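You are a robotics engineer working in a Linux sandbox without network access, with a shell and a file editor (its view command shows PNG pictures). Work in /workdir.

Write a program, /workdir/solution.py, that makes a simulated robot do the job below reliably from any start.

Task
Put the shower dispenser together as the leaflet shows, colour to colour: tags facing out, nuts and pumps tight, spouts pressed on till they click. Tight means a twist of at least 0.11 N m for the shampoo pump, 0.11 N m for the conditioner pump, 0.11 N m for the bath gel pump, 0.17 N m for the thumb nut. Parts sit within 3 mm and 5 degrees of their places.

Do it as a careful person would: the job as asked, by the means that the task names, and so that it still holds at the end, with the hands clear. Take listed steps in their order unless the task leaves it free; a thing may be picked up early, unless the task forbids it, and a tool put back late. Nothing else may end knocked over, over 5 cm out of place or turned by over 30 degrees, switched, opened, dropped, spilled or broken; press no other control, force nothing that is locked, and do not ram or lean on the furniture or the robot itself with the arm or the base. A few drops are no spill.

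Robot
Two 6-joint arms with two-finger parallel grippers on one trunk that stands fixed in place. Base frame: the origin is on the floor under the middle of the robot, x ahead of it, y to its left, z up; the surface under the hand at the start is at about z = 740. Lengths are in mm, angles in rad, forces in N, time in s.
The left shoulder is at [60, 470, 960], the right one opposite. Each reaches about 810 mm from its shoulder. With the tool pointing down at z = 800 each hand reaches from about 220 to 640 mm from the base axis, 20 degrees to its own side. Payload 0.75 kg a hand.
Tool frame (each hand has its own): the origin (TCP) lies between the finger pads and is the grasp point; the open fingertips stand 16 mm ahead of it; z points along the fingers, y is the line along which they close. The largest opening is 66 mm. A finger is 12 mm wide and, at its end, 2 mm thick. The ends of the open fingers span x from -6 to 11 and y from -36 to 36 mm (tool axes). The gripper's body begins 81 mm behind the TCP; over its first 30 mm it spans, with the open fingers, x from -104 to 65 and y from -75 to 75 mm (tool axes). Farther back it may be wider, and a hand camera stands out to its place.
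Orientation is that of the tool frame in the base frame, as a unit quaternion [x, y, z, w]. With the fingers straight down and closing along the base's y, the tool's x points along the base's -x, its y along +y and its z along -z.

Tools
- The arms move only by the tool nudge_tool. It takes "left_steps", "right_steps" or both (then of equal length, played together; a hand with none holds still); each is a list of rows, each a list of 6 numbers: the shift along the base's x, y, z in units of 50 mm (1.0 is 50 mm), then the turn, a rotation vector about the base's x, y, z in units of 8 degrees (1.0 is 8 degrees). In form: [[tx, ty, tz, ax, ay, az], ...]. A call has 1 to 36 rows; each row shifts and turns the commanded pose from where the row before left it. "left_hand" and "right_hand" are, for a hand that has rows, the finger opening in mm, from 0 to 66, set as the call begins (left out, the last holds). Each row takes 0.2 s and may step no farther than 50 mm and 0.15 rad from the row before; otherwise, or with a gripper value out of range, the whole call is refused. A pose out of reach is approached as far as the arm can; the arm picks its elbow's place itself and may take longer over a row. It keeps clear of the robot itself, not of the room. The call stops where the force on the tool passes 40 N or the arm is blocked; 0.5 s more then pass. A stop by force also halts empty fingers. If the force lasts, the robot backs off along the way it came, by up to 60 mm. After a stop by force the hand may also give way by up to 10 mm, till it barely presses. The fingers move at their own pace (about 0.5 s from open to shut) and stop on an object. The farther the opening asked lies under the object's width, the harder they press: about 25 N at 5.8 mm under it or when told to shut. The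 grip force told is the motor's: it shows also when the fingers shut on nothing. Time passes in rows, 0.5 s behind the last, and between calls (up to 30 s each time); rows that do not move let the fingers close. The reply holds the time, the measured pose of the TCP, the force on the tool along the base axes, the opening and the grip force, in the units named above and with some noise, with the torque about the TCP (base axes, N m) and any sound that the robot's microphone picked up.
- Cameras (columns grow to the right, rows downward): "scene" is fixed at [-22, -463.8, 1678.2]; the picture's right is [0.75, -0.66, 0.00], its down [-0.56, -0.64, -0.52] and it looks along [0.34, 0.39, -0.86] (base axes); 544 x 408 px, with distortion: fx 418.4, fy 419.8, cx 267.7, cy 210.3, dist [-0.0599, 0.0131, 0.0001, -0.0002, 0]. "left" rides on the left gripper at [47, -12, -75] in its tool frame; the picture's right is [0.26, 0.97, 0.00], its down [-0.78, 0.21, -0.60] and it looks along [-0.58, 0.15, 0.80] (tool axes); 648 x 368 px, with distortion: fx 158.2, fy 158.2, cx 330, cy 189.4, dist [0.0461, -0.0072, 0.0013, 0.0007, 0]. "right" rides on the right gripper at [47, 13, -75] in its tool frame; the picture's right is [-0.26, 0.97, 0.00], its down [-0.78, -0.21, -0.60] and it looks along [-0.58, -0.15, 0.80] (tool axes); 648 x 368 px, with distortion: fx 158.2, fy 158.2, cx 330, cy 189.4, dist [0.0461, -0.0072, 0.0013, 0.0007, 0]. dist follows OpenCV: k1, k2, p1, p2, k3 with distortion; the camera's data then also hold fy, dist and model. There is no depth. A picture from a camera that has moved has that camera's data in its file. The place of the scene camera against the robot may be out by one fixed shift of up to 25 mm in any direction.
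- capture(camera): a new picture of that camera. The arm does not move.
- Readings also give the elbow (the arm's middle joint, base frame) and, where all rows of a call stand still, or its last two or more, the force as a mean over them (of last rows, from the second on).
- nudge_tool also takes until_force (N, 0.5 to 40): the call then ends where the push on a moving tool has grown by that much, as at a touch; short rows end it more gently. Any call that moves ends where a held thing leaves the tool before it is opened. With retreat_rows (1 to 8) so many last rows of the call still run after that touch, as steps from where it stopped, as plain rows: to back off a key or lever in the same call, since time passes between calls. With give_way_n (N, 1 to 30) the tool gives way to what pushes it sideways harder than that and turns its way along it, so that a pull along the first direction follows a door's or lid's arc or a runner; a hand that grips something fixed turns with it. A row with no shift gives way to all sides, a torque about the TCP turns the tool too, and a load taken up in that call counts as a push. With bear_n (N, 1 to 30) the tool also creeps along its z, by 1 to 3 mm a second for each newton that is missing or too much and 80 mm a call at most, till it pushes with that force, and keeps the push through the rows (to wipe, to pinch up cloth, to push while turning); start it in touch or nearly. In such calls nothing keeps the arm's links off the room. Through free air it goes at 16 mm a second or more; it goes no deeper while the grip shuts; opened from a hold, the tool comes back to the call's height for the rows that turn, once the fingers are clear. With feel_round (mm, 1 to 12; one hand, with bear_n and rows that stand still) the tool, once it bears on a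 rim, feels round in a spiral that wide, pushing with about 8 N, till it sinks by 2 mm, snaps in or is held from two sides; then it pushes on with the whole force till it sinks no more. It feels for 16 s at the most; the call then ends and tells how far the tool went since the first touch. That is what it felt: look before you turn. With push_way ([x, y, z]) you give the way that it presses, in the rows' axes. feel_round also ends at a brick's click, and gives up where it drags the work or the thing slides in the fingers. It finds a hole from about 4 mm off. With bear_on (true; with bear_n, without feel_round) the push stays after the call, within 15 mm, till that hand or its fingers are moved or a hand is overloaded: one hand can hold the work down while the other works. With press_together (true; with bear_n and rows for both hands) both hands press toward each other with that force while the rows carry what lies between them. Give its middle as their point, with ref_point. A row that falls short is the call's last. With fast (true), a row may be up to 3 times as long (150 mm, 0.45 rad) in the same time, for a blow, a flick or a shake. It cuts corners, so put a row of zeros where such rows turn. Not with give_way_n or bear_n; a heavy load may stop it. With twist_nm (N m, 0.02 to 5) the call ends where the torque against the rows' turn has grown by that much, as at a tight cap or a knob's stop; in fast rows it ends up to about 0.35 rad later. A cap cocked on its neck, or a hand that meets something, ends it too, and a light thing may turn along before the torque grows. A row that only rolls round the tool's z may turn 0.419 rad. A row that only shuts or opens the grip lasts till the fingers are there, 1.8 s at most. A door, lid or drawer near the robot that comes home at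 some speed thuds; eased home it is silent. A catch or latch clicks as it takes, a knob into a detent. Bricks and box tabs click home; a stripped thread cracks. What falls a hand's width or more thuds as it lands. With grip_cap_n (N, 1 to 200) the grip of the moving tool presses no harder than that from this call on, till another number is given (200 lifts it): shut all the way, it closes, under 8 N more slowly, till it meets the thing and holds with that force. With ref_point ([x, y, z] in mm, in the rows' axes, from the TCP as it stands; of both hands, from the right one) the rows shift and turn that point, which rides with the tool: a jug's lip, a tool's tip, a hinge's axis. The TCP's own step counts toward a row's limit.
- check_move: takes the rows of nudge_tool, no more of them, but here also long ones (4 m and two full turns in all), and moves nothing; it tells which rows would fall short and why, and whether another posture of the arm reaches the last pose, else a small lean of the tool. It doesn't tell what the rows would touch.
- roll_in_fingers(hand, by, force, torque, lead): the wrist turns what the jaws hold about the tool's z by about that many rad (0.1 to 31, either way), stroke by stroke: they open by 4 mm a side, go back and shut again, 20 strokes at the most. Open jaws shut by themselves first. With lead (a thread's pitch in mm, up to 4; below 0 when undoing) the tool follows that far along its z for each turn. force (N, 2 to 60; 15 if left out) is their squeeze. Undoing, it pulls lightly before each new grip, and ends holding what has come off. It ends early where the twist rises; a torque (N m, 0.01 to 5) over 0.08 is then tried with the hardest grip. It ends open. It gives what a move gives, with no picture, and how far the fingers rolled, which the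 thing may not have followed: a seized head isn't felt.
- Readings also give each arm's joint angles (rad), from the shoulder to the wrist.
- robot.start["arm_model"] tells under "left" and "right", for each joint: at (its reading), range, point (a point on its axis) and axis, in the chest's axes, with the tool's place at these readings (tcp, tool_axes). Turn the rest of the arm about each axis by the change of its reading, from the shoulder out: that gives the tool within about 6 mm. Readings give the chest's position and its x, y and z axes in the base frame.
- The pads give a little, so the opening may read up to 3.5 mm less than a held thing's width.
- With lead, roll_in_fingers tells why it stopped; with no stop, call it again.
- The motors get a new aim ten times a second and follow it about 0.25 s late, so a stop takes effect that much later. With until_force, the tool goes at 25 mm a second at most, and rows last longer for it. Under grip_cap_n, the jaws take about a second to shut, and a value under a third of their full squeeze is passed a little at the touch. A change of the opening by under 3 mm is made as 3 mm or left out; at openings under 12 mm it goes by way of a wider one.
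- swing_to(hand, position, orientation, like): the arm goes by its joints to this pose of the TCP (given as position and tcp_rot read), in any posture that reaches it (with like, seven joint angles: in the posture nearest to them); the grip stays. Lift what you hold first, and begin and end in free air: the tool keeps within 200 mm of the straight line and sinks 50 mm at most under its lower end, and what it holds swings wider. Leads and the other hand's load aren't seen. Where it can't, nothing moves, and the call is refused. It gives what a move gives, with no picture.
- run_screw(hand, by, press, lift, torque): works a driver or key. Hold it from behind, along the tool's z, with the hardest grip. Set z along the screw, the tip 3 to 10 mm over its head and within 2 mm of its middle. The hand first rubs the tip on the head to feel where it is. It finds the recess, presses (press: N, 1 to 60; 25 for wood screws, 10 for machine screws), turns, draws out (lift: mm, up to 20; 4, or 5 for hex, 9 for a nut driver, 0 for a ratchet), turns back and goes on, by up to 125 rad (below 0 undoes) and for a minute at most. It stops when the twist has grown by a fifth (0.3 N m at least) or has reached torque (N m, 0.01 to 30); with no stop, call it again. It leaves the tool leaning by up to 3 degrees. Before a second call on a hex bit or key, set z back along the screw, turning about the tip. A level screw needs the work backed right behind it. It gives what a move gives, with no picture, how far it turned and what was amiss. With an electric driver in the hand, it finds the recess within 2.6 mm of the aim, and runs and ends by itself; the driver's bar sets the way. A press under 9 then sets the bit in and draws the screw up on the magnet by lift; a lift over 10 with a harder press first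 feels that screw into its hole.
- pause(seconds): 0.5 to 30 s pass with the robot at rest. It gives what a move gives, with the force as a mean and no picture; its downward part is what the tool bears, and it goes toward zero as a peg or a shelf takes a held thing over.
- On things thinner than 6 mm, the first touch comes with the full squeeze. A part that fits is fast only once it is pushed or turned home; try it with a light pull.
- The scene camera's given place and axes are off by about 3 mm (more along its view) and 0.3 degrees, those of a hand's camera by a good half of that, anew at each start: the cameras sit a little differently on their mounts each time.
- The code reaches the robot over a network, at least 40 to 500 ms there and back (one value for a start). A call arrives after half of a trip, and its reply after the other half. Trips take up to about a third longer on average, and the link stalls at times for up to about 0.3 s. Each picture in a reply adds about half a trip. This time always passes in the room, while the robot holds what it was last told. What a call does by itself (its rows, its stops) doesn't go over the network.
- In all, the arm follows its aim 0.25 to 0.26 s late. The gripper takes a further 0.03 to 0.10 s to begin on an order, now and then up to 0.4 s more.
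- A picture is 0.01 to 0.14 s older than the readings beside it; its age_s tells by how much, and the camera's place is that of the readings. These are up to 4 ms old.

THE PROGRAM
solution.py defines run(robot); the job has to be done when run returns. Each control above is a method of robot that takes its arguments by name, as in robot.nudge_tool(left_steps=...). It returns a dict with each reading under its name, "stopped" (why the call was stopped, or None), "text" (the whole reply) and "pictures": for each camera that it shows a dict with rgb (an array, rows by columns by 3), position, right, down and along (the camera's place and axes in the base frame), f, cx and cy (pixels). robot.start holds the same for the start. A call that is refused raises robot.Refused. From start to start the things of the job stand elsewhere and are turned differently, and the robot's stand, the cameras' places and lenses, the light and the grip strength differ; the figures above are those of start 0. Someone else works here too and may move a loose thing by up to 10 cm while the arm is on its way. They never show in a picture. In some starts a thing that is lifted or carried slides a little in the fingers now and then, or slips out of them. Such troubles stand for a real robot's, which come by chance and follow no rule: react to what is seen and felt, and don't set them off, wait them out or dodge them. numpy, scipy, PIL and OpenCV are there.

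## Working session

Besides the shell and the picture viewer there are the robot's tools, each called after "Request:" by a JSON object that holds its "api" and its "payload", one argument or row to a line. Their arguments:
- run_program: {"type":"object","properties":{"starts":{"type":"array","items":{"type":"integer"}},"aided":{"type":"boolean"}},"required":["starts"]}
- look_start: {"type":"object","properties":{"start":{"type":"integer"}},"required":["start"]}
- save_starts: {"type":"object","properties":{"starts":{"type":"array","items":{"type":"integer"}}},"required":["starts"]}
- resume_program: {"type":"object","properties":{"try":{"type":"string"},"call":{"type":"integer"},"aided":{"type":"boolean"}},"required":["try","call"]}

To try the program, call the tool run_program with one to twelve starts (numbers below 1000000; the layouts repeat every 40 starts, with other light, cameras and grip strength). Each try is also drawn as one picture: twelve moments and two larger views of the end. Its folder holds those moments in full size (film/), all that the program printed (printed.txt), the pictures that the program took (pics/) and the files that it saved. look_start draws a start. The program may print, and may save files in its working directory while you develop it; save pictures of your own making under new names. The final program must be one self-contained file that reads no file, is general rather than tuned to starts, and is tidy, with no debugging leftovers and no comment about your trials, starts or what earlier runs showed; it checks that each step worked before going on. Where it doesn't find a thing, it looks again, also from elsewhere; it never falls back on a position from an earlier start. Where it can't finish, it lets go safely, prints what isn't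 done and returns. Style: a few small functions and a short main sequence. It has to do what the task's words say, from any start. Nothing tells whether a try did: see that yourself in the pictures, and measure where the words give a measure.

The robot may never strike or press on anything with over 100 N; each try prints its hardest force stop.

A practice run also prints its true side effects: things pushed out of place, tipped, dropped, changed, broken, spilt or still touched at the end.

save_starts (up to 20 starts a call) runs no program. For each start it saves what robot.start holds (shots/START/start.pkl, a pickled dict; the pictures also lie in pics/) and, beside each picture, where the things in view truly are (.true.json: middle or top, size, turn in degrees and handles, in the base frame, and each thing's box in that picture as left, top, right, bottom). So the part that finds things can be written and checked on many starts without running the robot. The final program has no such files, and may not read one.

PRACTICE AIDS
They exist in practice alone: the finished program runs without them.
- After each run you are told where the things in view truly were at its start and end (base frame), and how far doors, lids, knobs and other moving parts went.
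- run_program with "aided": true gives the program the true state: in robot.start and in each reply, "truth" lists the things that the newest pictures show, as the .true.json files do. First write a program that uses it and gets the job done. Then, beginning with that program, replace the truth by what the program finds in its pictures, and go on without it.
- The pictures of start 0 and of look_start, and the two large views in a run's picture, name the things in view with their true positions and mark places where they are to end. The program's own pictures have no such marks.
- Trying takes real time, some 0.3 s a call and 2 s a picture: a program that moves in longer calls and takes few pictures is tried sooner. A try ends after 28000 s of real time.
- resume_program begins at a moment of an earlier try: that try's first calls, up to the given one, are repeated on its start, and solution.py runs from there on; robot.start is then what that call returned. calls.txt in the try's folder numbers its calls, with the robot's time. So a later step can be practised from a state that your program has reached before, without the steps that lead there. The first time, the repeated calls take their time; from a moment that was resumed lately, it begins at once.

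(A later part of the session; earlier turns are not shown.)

```bash
cd /workdir/src; ls; wc -l *.py; cat g_job.py
```

```text
__pycache__
a_kin.py
b_models.py
build.py
c_vision.py
cfg.json
ch.py
chk.py
ck.py
crop.py
d_arm.py
data.py
dev_wrapper.py
dry.py
e.py
e_plan.py
ed.py
exp.py
f_bench.py
fake.py
final.py
g_job.py
gr.py
gr2.py
hook1.py
hook2.py
hook3.py
hook4.py
hook5.py
hook6.py
ins.py
mid.py
mkfound.py
notes.py
nt.sh
ov.py
par.sh
pp.py
py.py
raw.py
replay.py
show.py
slips.py
sm.py
stock.py
sy.py
t.py
t_283.py
t_337.py
t_arr.py
t_cm.py
t_dr.py
t_dr2.py
t_edge.py
t_ga.py
t_gr.py
t_gr2.py
t_gr3.py
t_gr4.py
t_he.py
t_hu.py
t_ink.py
t_ink2.py
t_k.py
t_k2.py
t_lag.py
t_lm.py
t_lo.py
t_nc.py
t_nut.py
t_nw.py
t_plan.py
t_pr.py
t_pr2.py
t_pu.py
t_rim.py
t_rk.py
t_rp.py
t_sa.py
t_sa2.py
t_scan.py
t_shape.py
t_sp.py
t_sp2.py
t_sp3.py
t_st.py
t_tag.py
t_th.py
t_tl.py
t_tl2.py
t_tl3.py
t_top.py
t_ts.py
t_ts2.py
t_ts3.py
t_ts4.py
t_tt.py
t_vr.py
tk.py
top.py
tp.sh
tpr.sh
tr.py
why.py
   147 a_kin.py
   319 b_models.py
     8 build.py
   403 c_vision.py
    11 ch.py
     8 chk.py
    10 ck.py
    12 crop.py
   279 d_arm.py
    53 data.py
     6 dev_wrapper.py
    48 dry.py
    40 e.py
   392 e_plan.py
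     4 ed.py
    11 exp.py
   255 f_bench.py
    14 fake.py
  2171 final.py
   715 g_job.py
    28 gr.py
    23 gr2.py
    23 hook1.py
    15 hook2.py
    19 hook3.py
     6 hook4.py
    24 hook5.py
    12 hook6.py
     9 ins.py
     7 mid.py
    12 mkfound.py
    63 notes.py
     8 ov.py
     6 pp.py
    14 py.py
     8 raw.py
    29 replay.py
    15 show.py
    17 slips.py
    46 sm.py
    25 stock.py
    14 sy.py
    12 t.py
     5 t_283.py
    11 t_337.py
    15 t_arr.py
     8 t_cm.py
    23 t_dr.py
    14 t_dr2.py
     6 t_edge.py
    12 t_ga.py
     7 t_gr.py
    14 t_gr2.py
    22 t_gr3.py
    24 t_gr4.py
     9 t_he.py
    17 t_hu.py
    26 t_ink.py
    10 t_ink2.py
    24 t_k.py
     7 t_k2.py
    22 t_lag.py
    14 t_lm.py
    11 t_lo.py
     6 t_nc.py
    35 t_nut.py
    11 t_nw.py
    51 t_plan.py
    16 t_pr.py
    17 t_pr2.py
    16 t_pu.py
    18 t_rim.py
    16 t_rk.py
    21 t_rp.py
    20 t_sa.py
    18 t_sa2.py
    18 t_scan.py
    41 t_shape.py
    12 t_sp.py
    38 t_sp2.py
     6 t_sp3.py
    18 t_st.py
     8 t_tag.py
    13 t_th.py
    18 t_tl.py
    16 t_tl2.py
    10 t_tl3.py
    14 t_top.py
    19 t_ts.py
     9 t_ts2.py
     9 t_ts3.py
    17 t_ts4.py
    13 t_tt.py
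     8 t_vr.py
     7 tk.py
    13 top.py
    19 tr.py
    14 why.py
  6227 total
from f_bench import *  # DEV
from notes import compare, checkpoint  # DEV

# ---------------------------------------------------------------- close looks

INK = 0.045


def around(pose, reach):
    x, y = pose[:2, 3]
    return x - reach, x + reach, y - reach, y + reach


def locate(bench, picture, thing):
    """Bring the pose of a loose thing up to date from a close picture; it becomes None if the thing is gone."""
    view, old = bench.view(picture, thing), thing.pose
    fit = fit_on_table([view], thing, old, 5)
    for gain, rest in [(0, shift(*-old[:2, 3], -TABLE) @ old)] + [(0.2, rest) for rest in thing.rests]:
        if fit.share < 0.75:
            found = Finder([picture], [inv(view[1])], around(old, 24)).scan(thing, rest, 3)
            fits = [fit_on_table([view], thing, grounded(thing, pose, bench.known()), 5) for _, pose in found]
            fit = max((other for other in fits if other.count > 24 and other.worth() > fit.worth() + gain), key=Fit.worth, default=fit)
    note('locate', thing.name, fit.share, fit.count, gap(old, fit.pose) / UNITS, compare(bench, thing, fit.pose))  # DEV
    distinct = thing.model.material[0] in BAY or thing.looks(old) is Nut.knurl
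    if fit.share > (0.25 if distinct and norm(gap(old, fit.pose) * [1, 1, 1, 40, 40, 40]) < 3.5 else 0.5):
        thing.last_seen, thing.pose = old, thing.turned_like(fit.pose, old)
    else:
        thing.lose()
        find_things(bench, [picture], [thing], around(old, 130))


def views_round(bench, spot):
    """Pictures of a spot on the table, from low down and from up to three sides."""
    arm = min(bench.arms, key=lambda arm: norm(spot[:3, 3] - SHOULDER[arm.side]))
    for way in bearing(arm, spot[:, 3]) + np.array([0, 0.8, -0.8]):
        eyes = apply(on_table(*spot[:2, 3], way), [(-115, 0, 175), (-60, 0, 175), (-90, 0, 245), (-40, 0, 245)])
        yield from look_from(bench, [place for eye in eyes for place in stances(arm, eye, way)])


def look_round(bench, thing, spot):
    """Look round a spot for a thing, for as long as it is missing."""
    views, pictures = views_round(bench, spot), []
    while thing.pose is None and (picture := next(views, None)):
        pictures.append(picture)
        find_things(bench, pictures, [thing] * (len(pictures) > 1), around(spot, 170))


def watch_stand(bench, spot):
    """The pump stand is light: see where it is now, if something has been disturbed at a spot near it."""
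    stand, old = bench.stand, bench.stand.pose
    if old is not None and norm(gap(old, spot)[:2]) < 170:
        pictures, stand.pose = list(views_round(bench, old)), None
        if len(pictures) > 1:
            find_things(bench, pictures, [stand], around(old, 80))
        stand.pose = old if stand.pose is None else stand.turned_like(stand.pose, old)
        note('stand', gap(old, stand.pose) / UNITS)  # DEV


def search(bench, thing):
    """Look for a thing round where it was last seen, then all over the table, then from lower down, then under the pumps."""
    if thing.last_seen is not None:
        look_round(bench, thing, thing.last_seen)
        if thing.pose is None:
            take_stock(bench)
    for x, y in product((300, 550), (-400, -150, 150, 400)):
        look_round(bench, thing, on_table(x, y, 0))
    for pump, spot in [(part, part.pose) for part in bench.loose_parts() if isinstance(part, Pump)]:
        if thing.pose is None and isinstance(thing, Nut):
            with suppress(OutOfReach):
                move_aside(bench, pump)
                look_round(bench, thing, spot)
    if thing.pose is None:
        raise Trouble(f"the {thing.name} is not to be seen")


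def ink(picture, pose, low, high):
    """How dark the darkest line is between two heights on the front of a tag at a pose in the camera's frame."""
    face = np.stack(np.meshgrid(np.arange(-14, 15), -2, np.arange(low - 7, high + 8), indexing="ij"), -1)[:, 0]
    rows = sample(picture.rgb, picture.pixels(apply(pose, face))).mean(0) + 7
    light, colour = np.log(rows.sum(1)), np.ptp(rows, axis=1) / rows.max(1)
    bare = light * (colour > 0.65 * np.median(colour))
    return max(min(bare[k - 7:k].max(), bare[k:k + 8].max()) - light[k] for k in range(7, len(light) - 7))


def read_tag(bench, tag):
    """Find out which face of a tag bears the print, looking first at the likelier one, and flip its pose to suit."""
    front = np.array([-1, 0, 0]) if tag.last_seen is None else -tag.pose[:3, 1]
    tag.pose = max((tag.pose @ spin for spin in spins(2)), key=lambda pose: -pose[:3, 1] @ (front + 2 * UP))
    for side in (-1, 1):
        for picture in look_at(bench, apply(tag.pose, tag.model.centre), side * tag.pose[:3, 1]):
            locate(bench, picture, tag)
            if tag.pose is None:
                return
            frame, lying = inv(bench.calibration.camera(picture)), abs(tag.pose[2, 1]) > 0.7
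            facing = [tag.pose @ flip for flip in tag.flips if inv(frame @ tag.pose @ flip)[1, 3] < 0]
            pose = max(facing, key=lambda pose: pose[2, 2] * (not lying) + ink(picture, frame @ pose, 25, 29) - ink(picture, frame @ pose, 5, 9))
            note('ink', side, ink(picture, frame @ pose, 14, 22))  # DEV
            printed = ink(picture, frame @ pose, 14, 22) > INK
            if printed or lying:
                tag.pose = pose if printed else pose @ turn(2, np.pi)
                return


def study_grip(bench, arm, turned=0.07):
    """Measure how the held thing sits in the fingers, in which a spout may have turned by that angle; gives the picture."""
    picture, thing, hand = arm.look(), arm.held, inv(bench.calibration.mount(arm))
    old = arm.in_hand  # DEV
    if isinstance(thing, (Nut, Spout)):
        spread = [2, 0.4, 0.7, 0.03, 0] if isinstance(thing, Nut) else [2, 0.4, 2, 0.15, turned]
        arm.in_hand = fit_by_contrast(picture, hand, thing.model, arm.in_hand, spread)
    else:
        arm.in_hand = fit_by_edges((picture, hand, bench.view(picture)[2]), thing, arm.in_hand)
    note('in hand', thing.name, six_of(inv(PADS) @ arm.in_hand @ inv(old) @ PADS) / UNITS)  # DEV
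    picture.screens.append((thing.model, hand @ arm.in_hand))
    return picture


def tag_shown(tag, picture, frame, screens):
    """Whether a view, not edge on, shows a tag's colour ending where it should, and print on its front alone."""
    pose = frame @ tag.pose
    side, (inside, outside) = unit(inv(pose)[:3, 3])[1], colour_across(picture, tag.model, pose, screens, 2.5)
    ends = (inside > 0.4 * np.percentile(inside, 80)) & (inside > 1.6 * outside + 10)
    printed = ink(picture, pose @ turn(2, np.pi * (side > 0)), 14, 22) > INK
    note('seat', tag.name, ends.mean(), len(ends), side, printed)  # DEV
    return abs(side) > 0.3 and ends.mean() > 0.7 and printed == (side < 0)


def seat_shown(bench, picture, part):
    """How surely a picture shows a part where it has been put: 0, 1 or 2."""
    watch_holder(bench, picture)
    view, spread = bench.view(picture, part), np.array([1.5, 1.5, 1, 0.02, 0.02, 0.04]) * (1 + part.thread / 6)
    if isinstance(part, Tag):
        return 2 * tag_shown(part, *view)
    fit = max((Fit([view], part.model, shift(z=z) @ part.pose, spread) for z in {0, part.thread}), key=Fit.worth)
    miss = six_of(inv(part.pose) @ part.turned_like(fit.pose, part.pose))
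    note('seat', part.name, fit.share, fit.count, miss / UNITS, compare(bench, part, part.pose))  # DEV
    near = norm(miss[:3]) < 4.5 + 1.3 * part.thread and norm(miss[3:]) < (6 + part.thread) * DEG
    return near * sum(fit.share > part.faint + more for more in (0, 0.15))


def check_seat(bench, part):
    """Make sure by one clear picture or two faint ones that a part sits where it has been put."""
    point, back, sure = apply(part.pose, part.model.points[0]), bench.holder.pose[:3, 1], 0
    close = (picture for normal in (-back, UP, back) for picture in look_at(bench, point, normal))
    for picture in chain([arm.look() for arm in bench.arms if not arm.parked], close):
        sure += seat_shown(bench, picture, part)
        if sure > 1:
            return
    part.lose()
    raise Trouble(f"the {part.name} does not sit right")


def spout_angle(bench, spout):
    """By what angle a seated spout is turned from the front, as far as that can be seen."""
    for picture in look_at(bench, apply(spout.pose, spout.model.centre), UP):
        check_holder(bench, picture)
        goal = bench.calibration.holder() @ spout.place
        return gap(goal, fit_by_contrast(picture, bench.view(picture)[1], spout.model, goal, [1.5, 1.5, 0.7, 0, 0.15]))[5]
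    return 0.0


def tipped(degrees):
    return shift(z=7) @ turn(0, degrees * DEG) @ shift(z=-7)


def tag_lean(bench, tag):
    """Which way a seated tag leans in its clip, as far as that can be seen: 1 for forward, -1 for back, else 0."""
    for picture in look_at(bench, apply(tag.pose, (0, -10, 33)), UP):
        check_holder(bench, picture)
        _, frame, screens = bench.view(picture, tag)
        steps = [np.subtract(*colour_across(picture, tag.model, frame @ tag.pose @ tipped(lean), screens, 1.2)).mean() for lean in (-9, -2, 4)]
        note('lean', tag.name, np.round(steps), compare(bench, tag, tag.pose))  # DEV
        return np.argmax([steps[0], 1.15 * steps[1] + 3, steps[2]]) - 1
    return 0


# ---------------------------------------------------------------- handling


def above(hold):
    return hold.arm.joints(shift(*hold.way) @ hold.pose @ hold.grip)


def choose(bench, thing, plan):
    """The first of the ways to move a thing, as plan(room, holds) gives them, for which the arm finds its routes."""
    room = bench.room(thing)
    holds = [Hold(0, arm, inv(arm.in_hand), arm.opening + 1.5) for arm in bench.arms if arm.held is thing]
    options = list(plan(room, holds or list(takes(room, fresh_holds(bench.arms, thing), thing, thing.pose))))
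    for tries, put in product((0, 400), options):
        arm, start = put.arm, put.arm.q if holds else above(put.then)
        if route(room, arm, start, above(put), put.width, thing, inv(put.grip), tries):
            if holds or route(bench.room(), arm, arm.q, start, min(66, put.width + WIDE), tries=tries):
                note('chose', thing.name, arm.side, put.cost, put.width, put.pose[:3, 3], leaning(put.pose @ put.grip) / 1.2 / DEG, tries)  # DEV
                return put
    raise OutOfReach(f"no hand can move the {thing.name}")


def approach(bench, thing, plan):
    """Bring a hand over a thing till a close picture shows it there; gives how to take it and where to put it."""
    for _ in range(5):
        if thing.pose is None:
            search(bench, thing)
        if isinstance(thing, Tag):
            read_tag(bench, thing)
        elif take_cost(bench.arms, bench.room(thing).poses, thing) > AWKWARD:
            for picture in look_at(bench, apply(thing.pose, thing.model.centre), UP):
                locate(bench, picture, thing)
        if thing.pose is None:
            continue
        lay_bare(bench, thing)
        put = choose(bench, thing, plan)
        thing.tried += (put,)
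        travel(bench, put.arm, above(put.then), min(66, put.width + WIDE))
        locate(bench, put.arm.look(), thing)
        for hold in takes(bench.room(thing), [put.then], thing, thing.pose) if thing.pose is not None else ():
            if norm(gap(hold.pose @ hold.grip, put.then.pose @ put.grip) * [1, 1, 1, 50, 50, 50]) < 12:
                return hold, put
        watch_stand(bench, put.then.pose)
    raise Trouble(f"the {thing.name} does not stay where it is seen")


def grasp(hold, flat=False):
    """Come down and shut the fingers; on a flat thing, only once they touch what it lies on."""
    arm, tool = hold.arm, hold.pose @ hold.grip
    arm.go(shift(*hold.way * 0.7) @ tool)
    arm.go(shift(*unit(hold.way) * 3) @ tool, 15)
    arm.settle(tool, 1.0)
    if flat:
        sink(arm, tool, -5)
    arm.jaws(0)
    note('grasp', hold.width, arm.opening, arm.grip, six_of(inv(tool) @ arm.tool()) / UNITS)  # DEV
    if not max(0.8, hold.width - 4.5) < arm.opening < hold.width + 3:
        raise Trouble("the fingers did not shut as they should")


def pick_up(bench, thing, hold):
    arm = hold.arm
    grasp(hold, thing.top(thing.pose) - thing.bottom(thing.pose) < 8 and thing.top(thing.pose) < TABLE + 15)
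    x, _, z = (inv(arm.tool()) @ hold.pose @ hold.grip)[:3, 3]
    arm.hold(thing, shift(x, 0, z) @ inv(hold.grip))
    thing.pose = None
    arm.go(shift(*hold.way) @ hold.pose @ hold.grip, 12)
    study_grip(bench, arm, 0.15)


def height_over(arm, tool):
    return (arm.tool() @ PADS - tool @ PADS)[2, 3]
< truncated lines 452-589 >
...out)
    note('spout angle', angle / DEG, compare(bench, spout, spout.pose))  # DEV
    if abs(angle) > 4.2 * DEG:
        adjust(bench, spout, turn(2, np.clip(-0.65 * angle, -7 * DEG, 3.5 * DEG)))
        angle = spout_angle(bench, spout)
    if abs(angle) > 5 * DEG:
        print(f"Not done: the {spout.name} looks {abs(angle) / DEG:.0f} degrees askew.")


def right_tags(bench):
    """Stand a tag upright again if the work has shaken it into leaning in its clip."""
    for tag in bench.steps[0]:
        for _ in range(3):
            if not (lean := tag.done and tag_lean(bench, tag)):
                break
            adjust(bench, tag, tipped(-4 * lean))


def stroke(arm, axis, grip, first, last, part, slowly):
    """Grip a part anew and turn it, fast while it is far from the thread's end; tells whether the twist stopped it."""
    arm.swing(axis, grip, arm.angle_round(axis, grip, first, last), first, 0.4)
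    arm.settle(axis @ turn(2, first) @ grip, 1.8)
    arm.jaws(0)
    if abs(arm.opening + 1 - part.hold[1]) > 3.5:
        part.missed += 1
        if part.missed % 2 == 0:
            part.lose()
        raise Moved(f"the {part.name} is not between the fingers")
    span, step = (0.9, 0.04) if slowly else (first - last, 0.4) if part.turned + first - last < part.whole_turn() - 1.2 else (5, 0.14)
    try:
        arm.swing(shift(z=-1.5) @ axis, grip, first, max(last, first - span), step, twist_nm=part.twists[slowly])
    except Stopped:
        if "torque" not in arm.reply["stopped"]:
            raise
    turned, tight = first - arm.angle_round(axis, grip, first, last), bool(arm.reply["stopped"])
    note('stroke', turned, tight, arm.opening, gap(axis @ turn(2, first - turned) @ grip, arm.tool())[:5] / UNITS[:5], arm.reply[arm.side + '_moment'], arm.sounds)  # DEV
    part.turned += max(turned, 0.1)
    arm.jaws(part.hold[1] + NARROW)
    return tight


def screw_tight(bench, part):
    """Run a part down its thread till the twist grows, then tighten it slowly."""
    worth, *choice = best_stroke(bench.room(part), bench.arms, part, bench.calibration.holder() @ part.place)
    if not worth:
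        raise OutOfReach(f"no hand can turn the {part.name}")
    arm, grip, first, last = choice
    note('screw', arm.side, leaning(grip) / 1.2 / DEG, first - last)  # DEV
    travel(bench, arm, arm.joints(shift(z=40) @ bench.calibration.holder() @ part.place @ turn(2, first) @ grip), part.hold[1] + NARROW)
    check_holder(bench, arm.look())
    arm.go(shift(z=part.thread) @ bench.calibration.holder() @ part.place @ turn(2, first) @ grip, 12)
    strokes = stops = 0
    while stops < 2 or stops < 5 and part.turned < part.whole_turn() - 2:
        part.seat = shift(z=0.6 * part.thread * max(0, 1 - part.turned / part.whole_turn())) @ part.place
        tight = stroke(arm, bench.calibration.holder() @ part.seat, grip, first, last, part, stops > 0)
        strokes, stops = strokes + 1, (stops + 1) * tight
        if part.turned > 1.3 * part.whole_turn() + 8:
            part.turned = 0.0
            if isinstance(part, Nut):
                part.seat, part.upside_down = None, True
            raise Trouble(f"the {part.name} does not get tight")
        if strokes % 3 == 0:
            check_holder(bench, arm.look(), 1.5)
    note('screwed', part.turned / 2 / np.pi, compare(bench, part, bench.calibration.holder() @ part.place))  # DEV
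    part.seat = part.place
    arm.go(shift(z=45) @ arm.tool(), 15)


def fetch(bench, part, plan):
    """Get a part into a hand; gives where to put it."""
    if any(arm.held is part for arm in bench.arms):
        return choose(bench, part, plan)
    hold, put = approach(bench, part, plan)
    pick_up(bench, part, hold)
    return put


def turn_over(bench, nut):
    """Stand a nut that is upside down on its rim, from where it can be taken the right way up."""
    def plan(room, holds):
        onward = [hold._replace(grip=nut.flip @ hold.grip) for hold in usual_holds(bench.arms, nut)]
        return set_downs(room, [hold for hold in holds if hold.grip[2, 2] > -0.72], nut, onward, rests=[nut.on_rim])

    move_aside(bench, nut)
    put = fetch(bench, nut, plan)
    put_down(bench, put.arm, put.pose)
    nut.pose, nut.upside_down = nut.pose @ nut.flip, False


def bring(bench, part):
    """Take a part to its place on the holder: by way of the table if it is far, or would not go in as it is held."""
    def goal():
        return bench.calibration.holder() @ part.place @ shift(z=part.thread)

    if isinstance(part, Nut) and part.upside_down:
        turn_over(bench, part)
    elif any(arm.held is part and arm.tries > (not isinstance(part, Nut)) for arm in bench.arms):
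        with suppress(OutOfReach):
            move_aside(bench, part)
    for _ in range(4):
        put = fetch(bench, part, lambda room, holds: transfers(room, bench.arms, holds, part, goal()))
        if norm(gap(put.pose, goal())[:3]) < 1:
            return put_in(bench, put.arm, put.pose)
        put_down(bench, put.arm, put.pose)
    raise Trouble(f"the {part.name} cannot be brought to its place")


# ---------------------------------------------------------------- making room


def move_aside(bench, part, way=()):
    """Put a part where it is easy to take and not in the holder's way."""
    def plan(room, holds):
        later = Room(room.poses + [(Dispenser, pose) for pose in (bench.holder.pose, *way[::-3])], room.edge)
        return set_downs(later, holds, part, usual_holds(bench.arms, part))

    put = fetch(bench, part, plan)
    put_down(bench, put.arm, put.pose)


def drag(bench, thing, hold, way):
    """Slide the holder or the pump stand over the table, pulling as hard as it takes."""
    arm, pull = hold.arm, np.zeros(3)
    note('drag', thing.name, arm.side, hold.grip[:3, 3], gap(way[0], way[-1]) / UNITS)  # DEV
    travel(bench, arm, above(hold), min(66, hold.width + WIDE))
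    if thing is bench.holder:
        check_holder(bench, arm.look())
    grasp(hold)
    for pose in way[1:] + way[-1:] * 4:
        if norm(gap(arm.tool(), way[-1] @ hold.grip)[:2]) > 4:
            arm.follow(arm.path(line(arm.tool(), pose @ hold.grip, 6)), pull)
            pull += 0.12 * gap(arm.tool(), pose @ hold.grip)[:3] * [1, 1, 0]
            pull *= min(1, 14 / norm(pull))
            note('pull', pull, gap(arm.tool(), pose @ hold.grip) / UNITS)  # DEV
    arm.relax()
    arm.hold(thing, inv(hold.grip))
    release(arm)
    if thing is bench.holder:
        bench.calibration.loosen_holder(0, thing.pose)
        find_holder_again(bench)


def pull_holder(bench, hold, way):
    for part in in_the_way(bench.loose_parts(), way):
        move_aside(bench, part, way)
    drag(bench, bench.holder, hold, way)


def blockers(bench, part):
    """The things that have to make way before a part can be taken."""
    others = sorted(bench.known(part), key=lambda thing: (isinstance(thing, (Holder, PumpStand)), norm(gap(thing.pose, part.pose)[:2])))[::-1]
    if take_cost(bench.arms, bench.room(part).poses, part) < AWKWARD:
        return []
    movable = [thing for thing in others if isinstance(thing, PumpStand) or thing in bench.loose_parts() or (thing,) == bench.built()]
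    stay, found = [(thing, thing.pose) for thing in others if thing not in movable], []
    limit = max(AWKWARD, take_cost(bench.arms, stay, part) + 6)
    for thing in movable:
        if norm(gap(thing.pose, part.pose)[:2]) > 300 or take_cost(bench.arms, [*stay, (thing, thing.pose)], part) < limit:
            stay.append((thing, thing.pose))
        else:
            found.append(thing)
    return found[::-1]


def clear_away(bench, thing, part):
    """Move a thing that keeps the hands from a part."""
    if thing is bench.stand:
        for _, hold, way in stand_shifts(bench.room(), bench.arms, thing, part)[:1]:
            drag(bench, thing, hold, way)
    elif thing is bench.holder:
        fixed = [(other, other.pose) for other in bench.known() if isinstance(other, Fixture)]
        options = islice(pulls(bench.room(), bench.arms, thing, bench.loose_parts()), 40)
        options = [(cost + take_cost(bench.arms, [*fixed, (thing, way[-1])], part), hold, way) for cost, hold, way in options if not in_the_way([part], way)]
        for _, hold, way in sorted(options, key=itemgetter(0))[:1]:
            pull_holder(bench, hold, way)
    else:
        move_aside(bench, thing)


def lay_bare(bench, part):
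    """Move away whatever keeps the hands from a part, as far as that can be done."""
    bench.waiting.append(part)
    for thing in blockers(bench, part):
        note('blocked', part.name, 'by', thing.name)  # DEV
        if thing not in bench.waiting:
            with suppress(OutOfReach):
                clear_away(bench, thing, part)
    bench.waiting.pop()


def draw_near(bench, parts):
    """Draw the holder to where the places of some parts are within easy reach."""
    for _ in range(4):
        best = next(pulls(bench.room(), bench.arms, bench.holder, parts), [np.inf])
        note('remoteness', remoteness(bench.holder.pose, parts), best[0])  # DEV
        if best[0] > remoteness(bench.holder.pose, parts):
            return
        pull_holder(bench, *best[1:])


def make_room(bench):
    """Draw the holder within easy reach, and fetch the parts that lie on it or that it would hide once it is full."""
    if bench.built() != (bench.holder,): return  # DEV
    draw_near(bench, bench.loose_parts())
    for part in bench.loose_parts():
        later = [(thing, thing.pose) for thing in bench.known() if isinstance(thing, Fixture) and not isinstance(thing, PumpStand)]
        hidden = isinstance(part, (Nut, Pump, Spout)) and take_cost(bench.arms, [*later, (Dispenser, bench.holder.pose)], part) > AWKWARD
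        if hidden or in_the_way([part], [bench.holder.pose]):
            note('early', part.name, hidden)  # DEV
            with suppress(OutOfReach):
                move_aside(bench, part)


def put_stand_back(bench):
    stand, first = bench.stand, bench.stand.first_pose
    if first is not None and norm(gap(stand.pose, first)[:2]) > 38:
        near = [pose for pose in line(stand.pose, first, 8) if norm(gap(pose, first)[:2]) < 36]
        for hold, way in slides(bench.room(), bench.arms, stand, near[::-1]):
            return drag(bench, stand, hold, way)
        raise OutOfReach("no hand can put the pump stand back")


# ---------------------------------------------------------------- the job


def back_off(bench):
    """After a trouble: note what has left the fingers, and take the working hand out, upward or along the fingers."""
    for arm in bench.arms:
        if not arm.parked:
            if arm.held is not None and ("left the tool" in str(arm.reply["stopped"]) or arm.opening < max(0.8, arm.held_width - 8)):
                arm.held.last_seen = arm.tool() @ arm.in_hand
                arm.hold(None)
            if arm.held is None:
                arm.jaws(min(66, arm.opening + NARROW))
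            room, tool = bench.room(), arm.tool()
            rise = (45 if arm.held is None else max(arm.held.ledges) + 25) - max(0, tool[2, 3] - TABLE - 150)
            paths = [arm.path([shift(*way * k) @ tool for k in np.arange(0, max(1, rise), 8)]) for way in (UP, 0.2 * UP - tool[:3, 2])]
            free = [min(room.clearance(arm, q, arm.opening) for q in path[len(path) // 2:]) for path in paths]
            arm.follow(paths[int(free[0] < min(2, free[1]))])


def recover(bench, part=None):
    """After a trouble, get back to where work on a part can begin anew."""
    knocks = [arm.tool() for arm in bench.arms if isinstance(bench.trouble, Stopped) and not arm.parked and arm.held is None]
    bench.waiting.clear()
    back_off(bench)
    if isinstance(bench.trouble, Moved):
        find_holder_again(bench)
    for spot in knocks:
        watch_stand(bench, spot)
    for other in chain(*bench.steps):
        if other.pose is None and other.last_seen is not None and other not in (part, *(arm.held for arm in bench.arms)):
            look_round(bench, other, other.last_seen)
    for arm in bench.arms:
        if arm.held not in (None, part):
            move_aside(bench, arm.held)
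    if isinstance(bench.trouble, OutOfReach) and part in bench.known():
        with suppress(OutOfReach):
            draw_near(bench, [part])
    if isinstance(bench.trouble, OutOfReach) and part in bench.loose_parts():
        for other in [other for other in bench.loose_parts() if other is not part and abs(other.pose[1, 3]) < 180][:2]:
            with suppress(OutOfReach):
                move_aside(bench, other)
        part.lose()
    bench.trouble = None


def persist(bench, work, *what, attempts=10):
    """Do a piece of work, and after a trouble try it again from where things stand."""
    for _ in range(attempts):
        try:
            if bench.trouble:
                recover(bench, *what)
            return work(bench, *what)
        except (Trouble, ValueError, bench.robot.Refused) as trouble:
            note('TROUBLE', trouble, '' if isinstance(trouble, Trouble) else __import__('traceback').format_exc())  # DEV
            print(f"Trouble: {trouble}.")
            bench.trouble = trouble
            checkpoint(bench, None)  # DEV
    raise Trouble(bench.trouble)


def install(bench, part):
    if part.seat is None:
        bring(bench, part)
    if isinstance(part, Spout):
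        point_spout(bench, part)
    elif not isinstance(part, Nut):
        check_seat(bench, part)
    if part.thread:
        screw_tight(bench, part)
    part.done = True


def next_part(bench, step):
    """Of a step's parts that are left, one that lies free and belongs farthest from the hand on its side."""
    def urgency(part):
        if part.pose is None:
            return 0
        shoulder = SHOULDER["left" if part.pose[1, 3] > 0 else "right"]
        return norm((bench.holder.pose @ part.place)[:3, 3] - shoulder) - 200 * covered(bench.room(part).poses, part)
    return max((part for part in step if not part.done), key=urgency, default=None)


def assemble(bench):
    checkpoint(bench, bench.holder)  # DEV
    with suppress(Trouble):
        for part in chain(*bench.steps):
            if part.pose is None:
                persist(bench, search, part, attempts=2)
    with suppress(Trouble):
        persist(bench, make_room)
    for step in bench.steps:
        while part := next_part(bench, step):
            checkpoint(bench, part)  # DEV
            persist(bench, install, part)
    checkpoint(bench, bench.holder)  # DEV


def run(robot):
    bench = Bench(robot)
    try:
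        persist(bench, get_bearings, attempts=4)
        assemble(bench)
    except Trouble as trouble:
        print(f"Stopped: {trouble}. Not done:", ", ".join(part.name for part in chain(*bench.steps) if not part.done))
    for tidy_up in (right_tags, put_stand_back, park):
        try:
            persist(bench, tidy_up)
        except Trouble as trouble:
            print(f"Not tidied up: {trouble}.")
```

```bash
cd /workdir/src; cat ed.py; sed -n 160,200p b_models.py
```

```text
def sub(f,a,b):
    s=open(f).read();assert a in s,(f,a);open(f,'w').write(s.replace(a,b))
def between(f,a,b,new):
    s=open(f).read();i=s.index(a);j=s.index(b,i+1) if b else len(s);open(f,'w').write(s[:i]+new+s[j:])
    swing: by about what angle it may swing between the pads; proud: how far above its seat it counts as in.
    faint: the least share of its outline that shows when it sits right; tried: the holds chosen for it so far.
    """

    solids, grips, alike, rests, rock, step = (), (), spins(1), spins(1), 0.01, 1.2
    askew, firm, shy, ledges, feel, swing, proud, thread, pitch = (), 0, 2.5, (), 3.0, 0.12, 7.0, 0.0, 0.0
    faint, tried, shallow = 0.4, (), 6

    def __init__(self, name, place=None, *colour):
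        self.name, self.place, self.model = name, place, Model(self.shape(*colour), self.step)
        self.pose, self.last_seen, self.seat, self.not_at = None, None, None, []
        self.turned, self.missed, self.done = 0.0, 0, False

    def lose(self):
        """Note that the thing is not where it was thought to be."""
        if self.pose is not None:
            self.not_at.append(self.pose)
            self.last_seen, self.pose, self.seat = self.pose, None, None

    def missed_at(self, pose):
        return any(norm((pose - wrong)[:2] @ np.r_[self.model.centre, 1]) < 15 for wrong in self.not_at)

    def looks(self, pose):
        return self.model

    def whole_turn(self):
        return 2 * np.pi * self.thread / self.pitch

    def turned_like(self, pose, other):
        """Of the poses that look the same as this one, that which is nearest to the other."""
        angle, step = yaw_of(inv(pose) @ other), 2 * np.pi / len(self.alike)
        return pose @ turn(2, angle if step < 1 else step * round(angle / step))

    def top(self, pose):
        return (self.model.corners @ pose[2, :3]).max() + pose[2, 3]

    def bottom(self, pose):
        return (self.model.corners @ pose[2, :3]).min(initial=0) + pose[2, 3]


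class Holder(Thing):
```

```bash
cd /workdir/src; sed -n 228,372p g_job.py
```

```text
    if flat:
        sink(arm, tool, -5)
    arm.jaws(0)
    note('grasp', hold.width, arm.opening, arm.grip, six_of(inv(tool) @ arm.tool()) / UNITS)  # DEV
    if not max(0.8, hold.width - 4.5) < arm.opening < hold.width + 3:
        raise Trouble("the fingers did not shut as they should")


def pick_up(bench, thing, hold):
    arm = hold.arm
    grasp(hold, thing.top(thing.pose) - thing.bottom(thing.pose) < 8 and thing.top(thing.pose) < TABLE + 15)
    x, _, z = (inv(arm.tool()) @ hold.pose @ hold.grip)[:3, 3]
    arm.hold(thing, shift(x, 0, z) @ inv(hold.grip))
    thing.pose = None
    arm.go(shift(*hold.way) @ hold.pose @ hold.grip, 12)
    study_grip(bench, arm, 0.15)


def height_over(arm, tool):
    return (arm.tool() @ PADS - tool @ PADS)[2, 3]


def sink(arm, tool, floor, push=2):
    """Lower the held part step by step, till it is down to a height over a pose or sinks no more; gives its height."""
    before, height = np.inf, height_over(arm, tool)
    while floor < height < before - 1:
        arm.go(shift(z=height - 3) @ tool, 3, push)
        before, height = height, height_over(arm, tool)
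    note('sink', gap(tool, arm.tool()) / UNITS)  # DEV
    return height


def gauge(arm, tool, ledge):
    """Touch the stud with the nut off its middle; gives the tool pose that this shows to be right.

    A nut that touches much too soon has slid away from the camera, which a picture hardly shows.
    """
    beside = shift(*6 * tool[:2, 1]) @ tool
    arm.go(shift(z=ledge + 9) @ beside, 15)
    arm.settle(shift(z=ledge + 8) @ beside)
    arm.go(shift(z=ledge + 2) @ beside, 3, 0)
    early = sink(arm, beside, ledge - 9) - ledge
    if early > 2.5:
        early = sink(arm, beside, ledge - 9, 5) - ledge
    if abs(early) > 8:
        raise Trouble(f"the {arm.held.name} does not meet its stud")
    arm.go(shift(z=ledge + early + 7) @ beside, 5)
    sight = unit((tool @ arm.in_hand - tool @ arm.mount)[:3, 3])
    return shift(*sight[:2] * max(0, early - 1.5) / min(sight[2], -0.7), early) @ tool


def pass_ledge(arm, tool, ledge):
    """Lower the held part into an opening, feeling round for it if the part catches."""
    part, floor = arm.held, 0.74 * ledge * (ledge > 30)
    arm.go(shift(z=ledge + 6) @ tool, 15)
    arm.settle(shift(z=ledge + 5.5) @ tool, 0.7)
    arm.go(shift(z=ledge - 2) @ tool, 3, 0)
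    height, drift = sink(arm, tool, floor - 5), np.zeros(2)
    for size, rock in ((0.7, 0), (1, 0.7), (1.3, 2.5), (0.7, 1.5), (1.7, 0), (0, 0)):
        if not -4 < height < ledge + 15:
            break
        if height < floor + part.proud and (floor or norm(gap(tool, arm.tool())[:2]) < 7):
            return
        if size:
            drift = np.clip(drift + gap(tool, arm.tool())[:2] / 2, -3.5, 3.5)
            arm.rake(shift(*-drift, height - 0.5) @ tool, size * part.feel, rock / part.model.corners[:, 0].max())
            dropped = height_over(arm, tool) < height - 1.5
            note('raked', size, gap(tool, arm.tool()) / UNITS)  # DEV
            height = sink(arm, shift(*gap(tool, arm.tool())[:2] if dropped else -drift) @ tool, floor - 5)
    if isinstance(part, Nut) and height <= -4:
        part.upside_down = True
    if not (isinstance(part, Pump) and -4 < height < ledge + 7 < 20):
        raise Trouble(f"the {part.name} does not go in")


def turn_to_front(bench, arm, goal):
    """Turn the held spout on its stem till it points as it should; gives the tool's pose."""
    for _ in range(3):
        pose = arm.tool() @ arm.in_hand
        angle = gap(pose, goal)[5]
        note('yaw', angle / DEG, compare(bench, arm.held, pose))  # DEV
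        if abs(angle) < 1.2 * DEG:
            break
        arm.go(pose @ turn(2, angle) @ inv(arm.in_hand), 5, 1.5)
        study_grip(bench, arm, 0.02)
    return arm.tool()


def press_home(bench, arm, goal):
    """Press a spout harder and harder till it clicks; from then on it must not be twisted, or its pump comes loose."""
    tool = turn_to_front(bench, arm, goal)
    for push in (9, 13, 17, 22, 28):
        if "snap" not in arm.sounds:
            arm.follow(arm.path([shift(z=-2) @ tool] * 2), -push * UP)
            note('press', push, gap(tool, arm.tool()) / UNITS, arm.reply[arm.side + '_wrist_force'], arm.sounds)  # DEV
        arm.follow([arm.q], -3 * UP)
        if "snap" in arm.sounds:
            return
        study_grip(bench, arm, 0.035)
        if abs(gap(arm.tool() @ arm.in_hand, goal)[5]) > 4 * DEG:
            tool = turn_to_front(bench, arm, goal)
    raise Trouble(f"the {arm.held.name} does not click")


def release(arm):
    thing, rise = arm.held, way_up(arm.held, arm.tool() @ arm.in_hand, inv(arm.in_hand))
    thing.pose = arm.tool() @ arm.in_hand
    arm.hold(None)
    arm.jaws(min(66, arm.opening + 1.5 + NARROW))
    arm.go(shift(*rise) @ arm.tool(), 15)


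def put_in(bench, arm, goal):
    """Put the held part on the holder and let go of it once it is down."""
    part, seat = arm.held, inv(bench.calibration.holder()) @ goal
    travel(bench, arm, arm.joints(shift(*way_up(part, goal, inv(arm.in_hand), part.ledges)) @ goal @ inv(arm.in_hand)))
    check_holder(bench, study_grip(bench, arm))
    note('hover', compare(bench, part, arm.tool() @ arm.in_hand))  # DEV
    goal, arm.sounds = bench.calibration.holder() @ seat, ""
    arm.tries += 1
    for ledge in part.ledges:
        tool = goal @ inv(arm.in_hand)
        pass_ledge(arm, gauge(arm, tool, ledge) if isinstance(part, Nut) else tool, ledge)
        study_grip(bench, arm, 0.035)
        note('passed', tilt_of(arm.tool() @ arm.in_hand) / DEG, compare(bench, part, arm.tool() @ arm.in_hand))  # DEV
        if tilt_of(arm.tool() @ arm.in_hand) > 16 * DEG:
            raise Trouble(f"the {part.name} has tipped over in the fingers")
    if isinstance(part, Spout):
        press_home(bench, arm, goal)
    part.seat, part.turned = seat, 0.0
    release(arm)
    note('placed', compare(bench, part, bench.calibration.holder() @ seat))  # DEV


def put_down(bench, arm, spot):
    """Set the held thing down on the table."""
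    tool = shift(z=-SET_DOWN) @ spot @ inv(arm.in_hand)
    travel(bench, arm, arm.joints(shift(*way_up(arm.held, spot, inv(arm.in_hand))) @ tool))
    arm.go(shift(z=7) @ tool, 15)
    arm.go(shift(z=-2) @ tool, 3, 2)
    note('set down', gap(tool, arm.tool()) / UNITS)  # DEV
    release(arm)


def adjust(bench, part, change):
```

```bash
cd /workdir/src; cat f_bench.py
```

```text
from e_plan import *  # DEV

# ---------------------------------------------------------------- what is where

PRODUCT = {"green": "shampoo", "pink": "conditioner", "yellow": "bath gel"}
MIDDLE_OF_TABLE, NEAR_SIDE = (180, 750, -400, 400), (100, 450, -600, 600)
HOLDER_VIEWS = ((50, 15, 0, 0), (30, 10, 55, 0), (90, 30, 45, 45), (70, 30, 0, 0), (30, 10, -55, 0), (90, 30, -45, -45))
TABLE_VIEWS = ((270, 130), (420, 130), (560, 150), (570, 450), (420, 450), (260, 450))


class Bench:
    """The two arms and all that is known of the things on the table."""

    def __init__(self, robot):
        def three(kind, y, z):
            return [kind(f"{PRODUCT[colour]} {kind.__name__.lower()}", shift(x, y, z), colour) for colour, x in BAY.items()]
        self.robot, self.calibration, self.waiting, self.edge, self.trouble = robot, Calibration(), [], 0.0, None
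        self.arms = [Arm(robot, side, self.calibration) for side in SHOULDER]
        self.holder, self.plate = Holder("holder", np.eye(4)), Plate("lock plate", shift(0, ROW, 121.5))
        self.stand, self.plate_rest = PumpStand("pump stand"), PlateRest("plate rest")
        tags, refills, pumps, spouts = three(Tag, CLIP, 8), three(Refill, ROW, 8), three(Pump, ROW, 132), three(Spout, ROW, 158)
        nuts = [Nut("thumb nut", shift(x, ROW, 127.5)) for x in (-POST, POST)]
        self.steps = [tags, refills, [self.plate], nuts, pumps, spouts]
        self.things = [self.holder, Leaflet("leaflet"), Roll("roll"), self.stand, self.plate, self.plate_rest,
                       TagStand("tag stand"), *refills, *pumps, *spouts, *tags, *nuts]

    def known(self, *but):
        """The things whose poses are known; those that sit on the holder go with it."""
        for thing in self.things:
            if thing.seat is not None:
                thing.pose = self.calibration.holder() @ thing.seat
        return [thing for thing in self.things if thing.pose is not None and thing not in but]

    def built(self):
        return self.holder, *(thing for thing in self.things if thing.done)

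    def room(self, *but):
        return Room([(thing, thing.pose) for thing in self.known(*but)], self.edge)

    def loose_parts(self):
        return [thing for thing in self.known() if thing.place is not None and thing.seat is None]

    def view(self, picture, *but):
        """A picture as a view of the base frame, with all that may hide a thing in it."""
        frame = inv(self.calibration.camera(picture))
        return picture, frame, picture.screens + [(thing.model, frame @ thing.pose) for thing in self.known(*but)]


def move(bench, arm, q, opening=None):
    """Take an arm, with what it holds, to some joint readings. The fingers move on the way if they have room for it."""
    room, wanted = bench.room(), opening if opening and arm.held is None else arm.opening
    widths = sorted({wanted, arm.opening}, key=lambda width: -min(8, room.clearance(arm, arm.q, width)) - 2 * (width == wanted))
    for tries, width in product((0, 2000), widths) if q is not None else ():
        path = route(room, arm, arm.q, q, width, arm.held, arm.in_hand, tries)
        if path:
            arm.parked = False
            arm.follow(path, opening=None if width == arm.opening else width)
            if width != wanted:
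                arm.jaws(wanted)
            return
    raise Trouble(f"the {arm.side} arm finds no clear way")


def park(bench, but=None):
    for arm in bench.arms:
        if not arm.parked and arm is not but:
            move(bench, arm, home(arm))
            arm.parked = True


def travel(bench, arm, q, opening=None):
    """Move an arm once the other has made way."""
    park(bench, arm)
    move(bench, arm, q, opening)


def bearing(arm, point):
    return np.arctan2(*(point[:2] - SHOULDER[arm.side][:2])[::-1])


def look_from(bench, places, opening=14):
    """A picture from the first of some (arm, tool pose) that can be got to: a list of one, or of none."""
    room = bench.room()
    for arm, tool in places:
        q = arm.joints(tool, [0.1, 0.1, 0.1, 0.1, 0.15, 0.1])
        if q is not None and room.clearance(arm, q, opening) > 15 and route(room, arm, arm.q, q, opening, arm.held, arm.in_hand):
            travel(bench, arm, q, opening)
            return [arm.look()]
    return []


def stances(arm, spot, yaw, lean=0, aside=0.0):
    """Poses of a hand at a spot, leaning out more and more."""
    return [(arm, shift(*spot) @ tool_down(yaw, lean * DEG, bearing(arm, spot) + aside)) for lean in range(lean, 66, 8)]


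def look_at(bench, point, normal):
    """A close picture of a point, from the side that a normal tells, with nothing in between."""
    places = [(arm, shift(*point) @ tool_down(yaw * DEG, lean * DEG, bearing(arm, point)) @ shift(0.66 * far, 0, -far))
              for arm, far, yaw, lean in product(bench.arms, (65, 110, 170), range(0, 360, 20), (0, 15, 30, 45, 60))]
    sights = np.array([apply(tool, arm.mount[:3, 3]) - point for arm, tool in places])
    costs = norm(sights, axis=1) / 40 - 12 * np.minimum(unit(sights) @ normal, 0.65) + sights[:, 0] / 200
    costs += [leaning(tool) + arm.parked + norm(point - SHOULDER[arm.side]) / 100 for arm, tool in places]
    for thing in bench.known():
        depth, _ = thing.model.cast(apply(inv(thing.pose), point), unit(sights) @ thing.pose[:3, :3])
        costs += 8 * (depth > 30) * (depth < norm(sights, axis=1))
    return look_from(bench, [places[k] for k in np.argsort(costs)], 66)


@lru_cache(1)
def joined(things):
    """One model of the holder and the parts on it."""
    return Model([(material, apply(thing.place, corners)) for thing in things for material, corners in thing.model.pieces], 2.5)


def fit_holder(bench, view, guesses, reaches=(10, 8, 6, 4, 3, 2)):
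    """The holder's pose in the camera's frame, from the best of some guesses in the base frame."""
    picture, frame, screens = view
    fits = [Fit([(picture, np.eye(4), screens)], joined(bench.built()), frame @ guess, [10] * 3 + [0.06] * 3, reaches) for guess in guesses]
    return max(fits, key=Fit.worth)


def sight_holder(bench, picture, camera):
    """Where one picture shows the holder: a list of one pose, or of none.

    It looks much the same one bay to either side, so that is tried too.
    """
    found, view = Finder([picture], [camera], MIDDLE_OF_TABLE).scan(bench.holder, np.eye(4), 2), (picture, inv(camera), None)
    guesses = [pose @ spin @ shift(y=y) for (_, pose), spin, y in product(found, spins(2), (-12, 0, 12))]
    if bench.holder.seat is not None:
        guesses += [bench.calibration.holder() @ shift(x, y) for x, y in product((-22, 0, 22), repeat=2)]
    fit = fit_holder(bench, view, guesses)
    fit = fit_holder(bench, view, [camera @ fit.pose @ shift(x) for x in BAY.values()])
    note('sight holder', fit.share, fit.count, six_of(camera @ fit.pose) / UNITS)  # DEV
    return [camera @ fit.pose] if fit.share > 0.6 and fit.count > 80 else []


def watch_holder(bench, picture, anywhere=False):
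    """Refine the calibration by a picture of the holder. Tells whether it was there; None if too little of it is in view."""
    calibration, view = bench.calibration, bench.view(picture, *bench.built())
    guesses = sight_holder(bench, picture, calibration.camera(picture)) if anywhere else [calibration.holder()]
    if not guesses:
        return False
    fit = fit_holder(bench, view, guesses, (6, 4, 3, 2))
    if fit.share < 0.68:
        wide = fit_holder(bench, view, guesses + [guesses[0] @ shift(*12 * spin[:2, 0]) for spin in spins(4)])
        fit = wide if wide.worth() > max(0.48, fit.worth() + 0.1) else fit
    if fit.worth() < 0.4:
        note('holder unseen', fit.share, fit.count, fit.shown)  # DEV
        return False if fit.shown > 100 and fit.share < 0.33 else None
    calibration.loosen_joints(picture.arm.side)
    calibration.learn(lambda x: inv(calibration.camera(picture, x)) @ calibration.holder(x), fit)
    return True


def find_holder_again(bench):
    """Look where the holder has got to."""
    for normal in (UP, *-np.eye(3)[:2], np.eye(3)[1]):
        for picture in look_at(bench, apply(bench.calibration.holder(), (0, -40, 130)), normal):
            bench.calibration.loosen_holder(20)
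            if watch_holder(bench, picture, True) or watch_holder(bench, picture):
                return
    raise Trouble("the holder is not to be seen")


def check_holder(bench, picture, crept=0.5):
    before = bench.calibration.holder()
    bench.calibration.loosen_holder(crept)
    if watch_holder(bench, picture) is False or norm(gap(before, bench.calibration.holder())[:2]) > 15:
        raise Moved("the holder is not where it was")


def watch_fingers(bench, picture):
    """Refine the camera's place on the hand by how it shows the fingers."""
    def expected(x=None):
        return inv(bench.calibration.mount(picture.arm, x))
    model = picture.screens[0][0]
    bench.calibration.learn(expected, Fit([(picture, np.eye(4), [])], model, expected(), [1.5] * 3 + [0.003] * 3, (10, 6, 4, 3, 2)))
    picture.screens = [(model, expected())]


def calibrate(bench, arm):
    """Look at the holder from several sides, to learn where the hand truly is."""
    good = 0
    for back, lean, yaw, aside in HOLDER_VIEWS * 2:
        centre = bench.calibration.holder()[:3, 3]
        way, beyond = bearing(arm, centre), max(0, norm((centre - SHOULDER[arm.side])[:2]) - 670)
        spot = centre + apply(turn(2, way) @ shift(-beyond) @ turn(2, aside * DEG), (-back, 0, 200))
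        for picture in look_from(bench, stances(arm, spot, way + yaw * DEG, lean, aside * DEG), 66 if good % 3 else 30):
            watch_fingers(bench, picture)
            good += bool(good and watch_holder(bench, picture) or watch_holder(bench, picture, True))
        if good == len(HOLDER_VIEWS):
            return
    if good < 3:
        raise Trouble(f"the {arm.side} camera does not show the holder")


def table_views(bench, arm):
    out = np.sign(SHOULDER[arm.side][1])
    for x, y in TABLE_VIEWS:
        yield from look_from(bench, stances(arm, np.array([x, y * out, 980]), -15 * DEG * out))


def find_holder(bench, picture):
    """Find roughly where the holder stands, by the scene camera's picture or else by the hands' cameras."""
    for view in chain([picture], *(table_views(bench, arm) for arm in bench.arms)):
        for pose in sight_holder(bench, view, view.given):
            bench.holder.seat = np.eye(4)
            return bench.calibration.loosen_holder(30, pose)
    raise Trouble("the holder is not to be seen")


def borne(bench, thing, pose):
    """Whether the table or something on it would bear a thing at a pose."""
    height = thing.bottom(pose) - TABLE
    return abs(height) < 7 or height > 0 and bench.room().distance(load_points(thing, shift(z=-12) @ pose)).min() < 10


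def find_things(bench, pictures, things, area):
    """Look for some things in pictures: first the plain cases, lying the usual way, then the others."""
    area = np.clip(area, (100, 150, -680, -630), (900, 950, 630, 680))
    finder = Finder(pictures, [bench.calibration.camera(picture) for picture in pictures], area)
    for thing in bench.known():
        finder.rule_out(thing)
    for (least, ways), thing in product([(0.62, 1), (0.7, None), (0.44, None), (0.25, None)][:4 if len(pictures) > 2 else 2], things):
        if thing.pose is None and least == 0.44 and thing.last_seen is not None and thing.model.material[0] in BAY:
            thing.pose = next((pose for pose in finder.find_propped(thing, bench.known()) if borne(bench, thing, pose)), None)
        if thing.pose is None:
            thing.pose = finder.find(thing, thing.rests[:ways], bench.known(), least)
            if thing.pose is not None:
                note('found', thing.name, finder.last, six_of(thing.pose) / UNITS)  # DEV
                finder.rule_out(thing)


def take_stock(bench):
    """Look over the whole table for everything that is not on the holder."""
    pictures = [picture for arm in bench.arms[::-1] for picture in table_views(bench, arm)]
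    loose = [thing for thing in bench.things if thing.seat is None and thing is not bench.plate_rest]
    for thing in loose:
        thing.pose = thing.pose if isinstance(thing, Fixture) else None
    bench.edge = Finder(pictures, list(map(bench.calibration.camera, pictures)), NEAR_SIDE).table_edge()
    note('edge', bench.edge)  # DEV
    find_things(bench, pictures, loose, (bench.edge - 15, 920, -635, 650))
    if bench.stand.first_pose is None:
        bench.stand.first_pose = bench.stand.pose


def get_bearings(bench):
    park(bench)
    find_holder(bench, Picture(bench.robot.capture(camera="scene")["pictures"]["scene"]))
    for arm in bench.arms:
        calibrate(bench, arm)
    take_stock(bench)
    if bench.plate.pose is not None:
        bench.plate_rest.pose = bench.plate.pose @ inv(Plate.rests[0])
```

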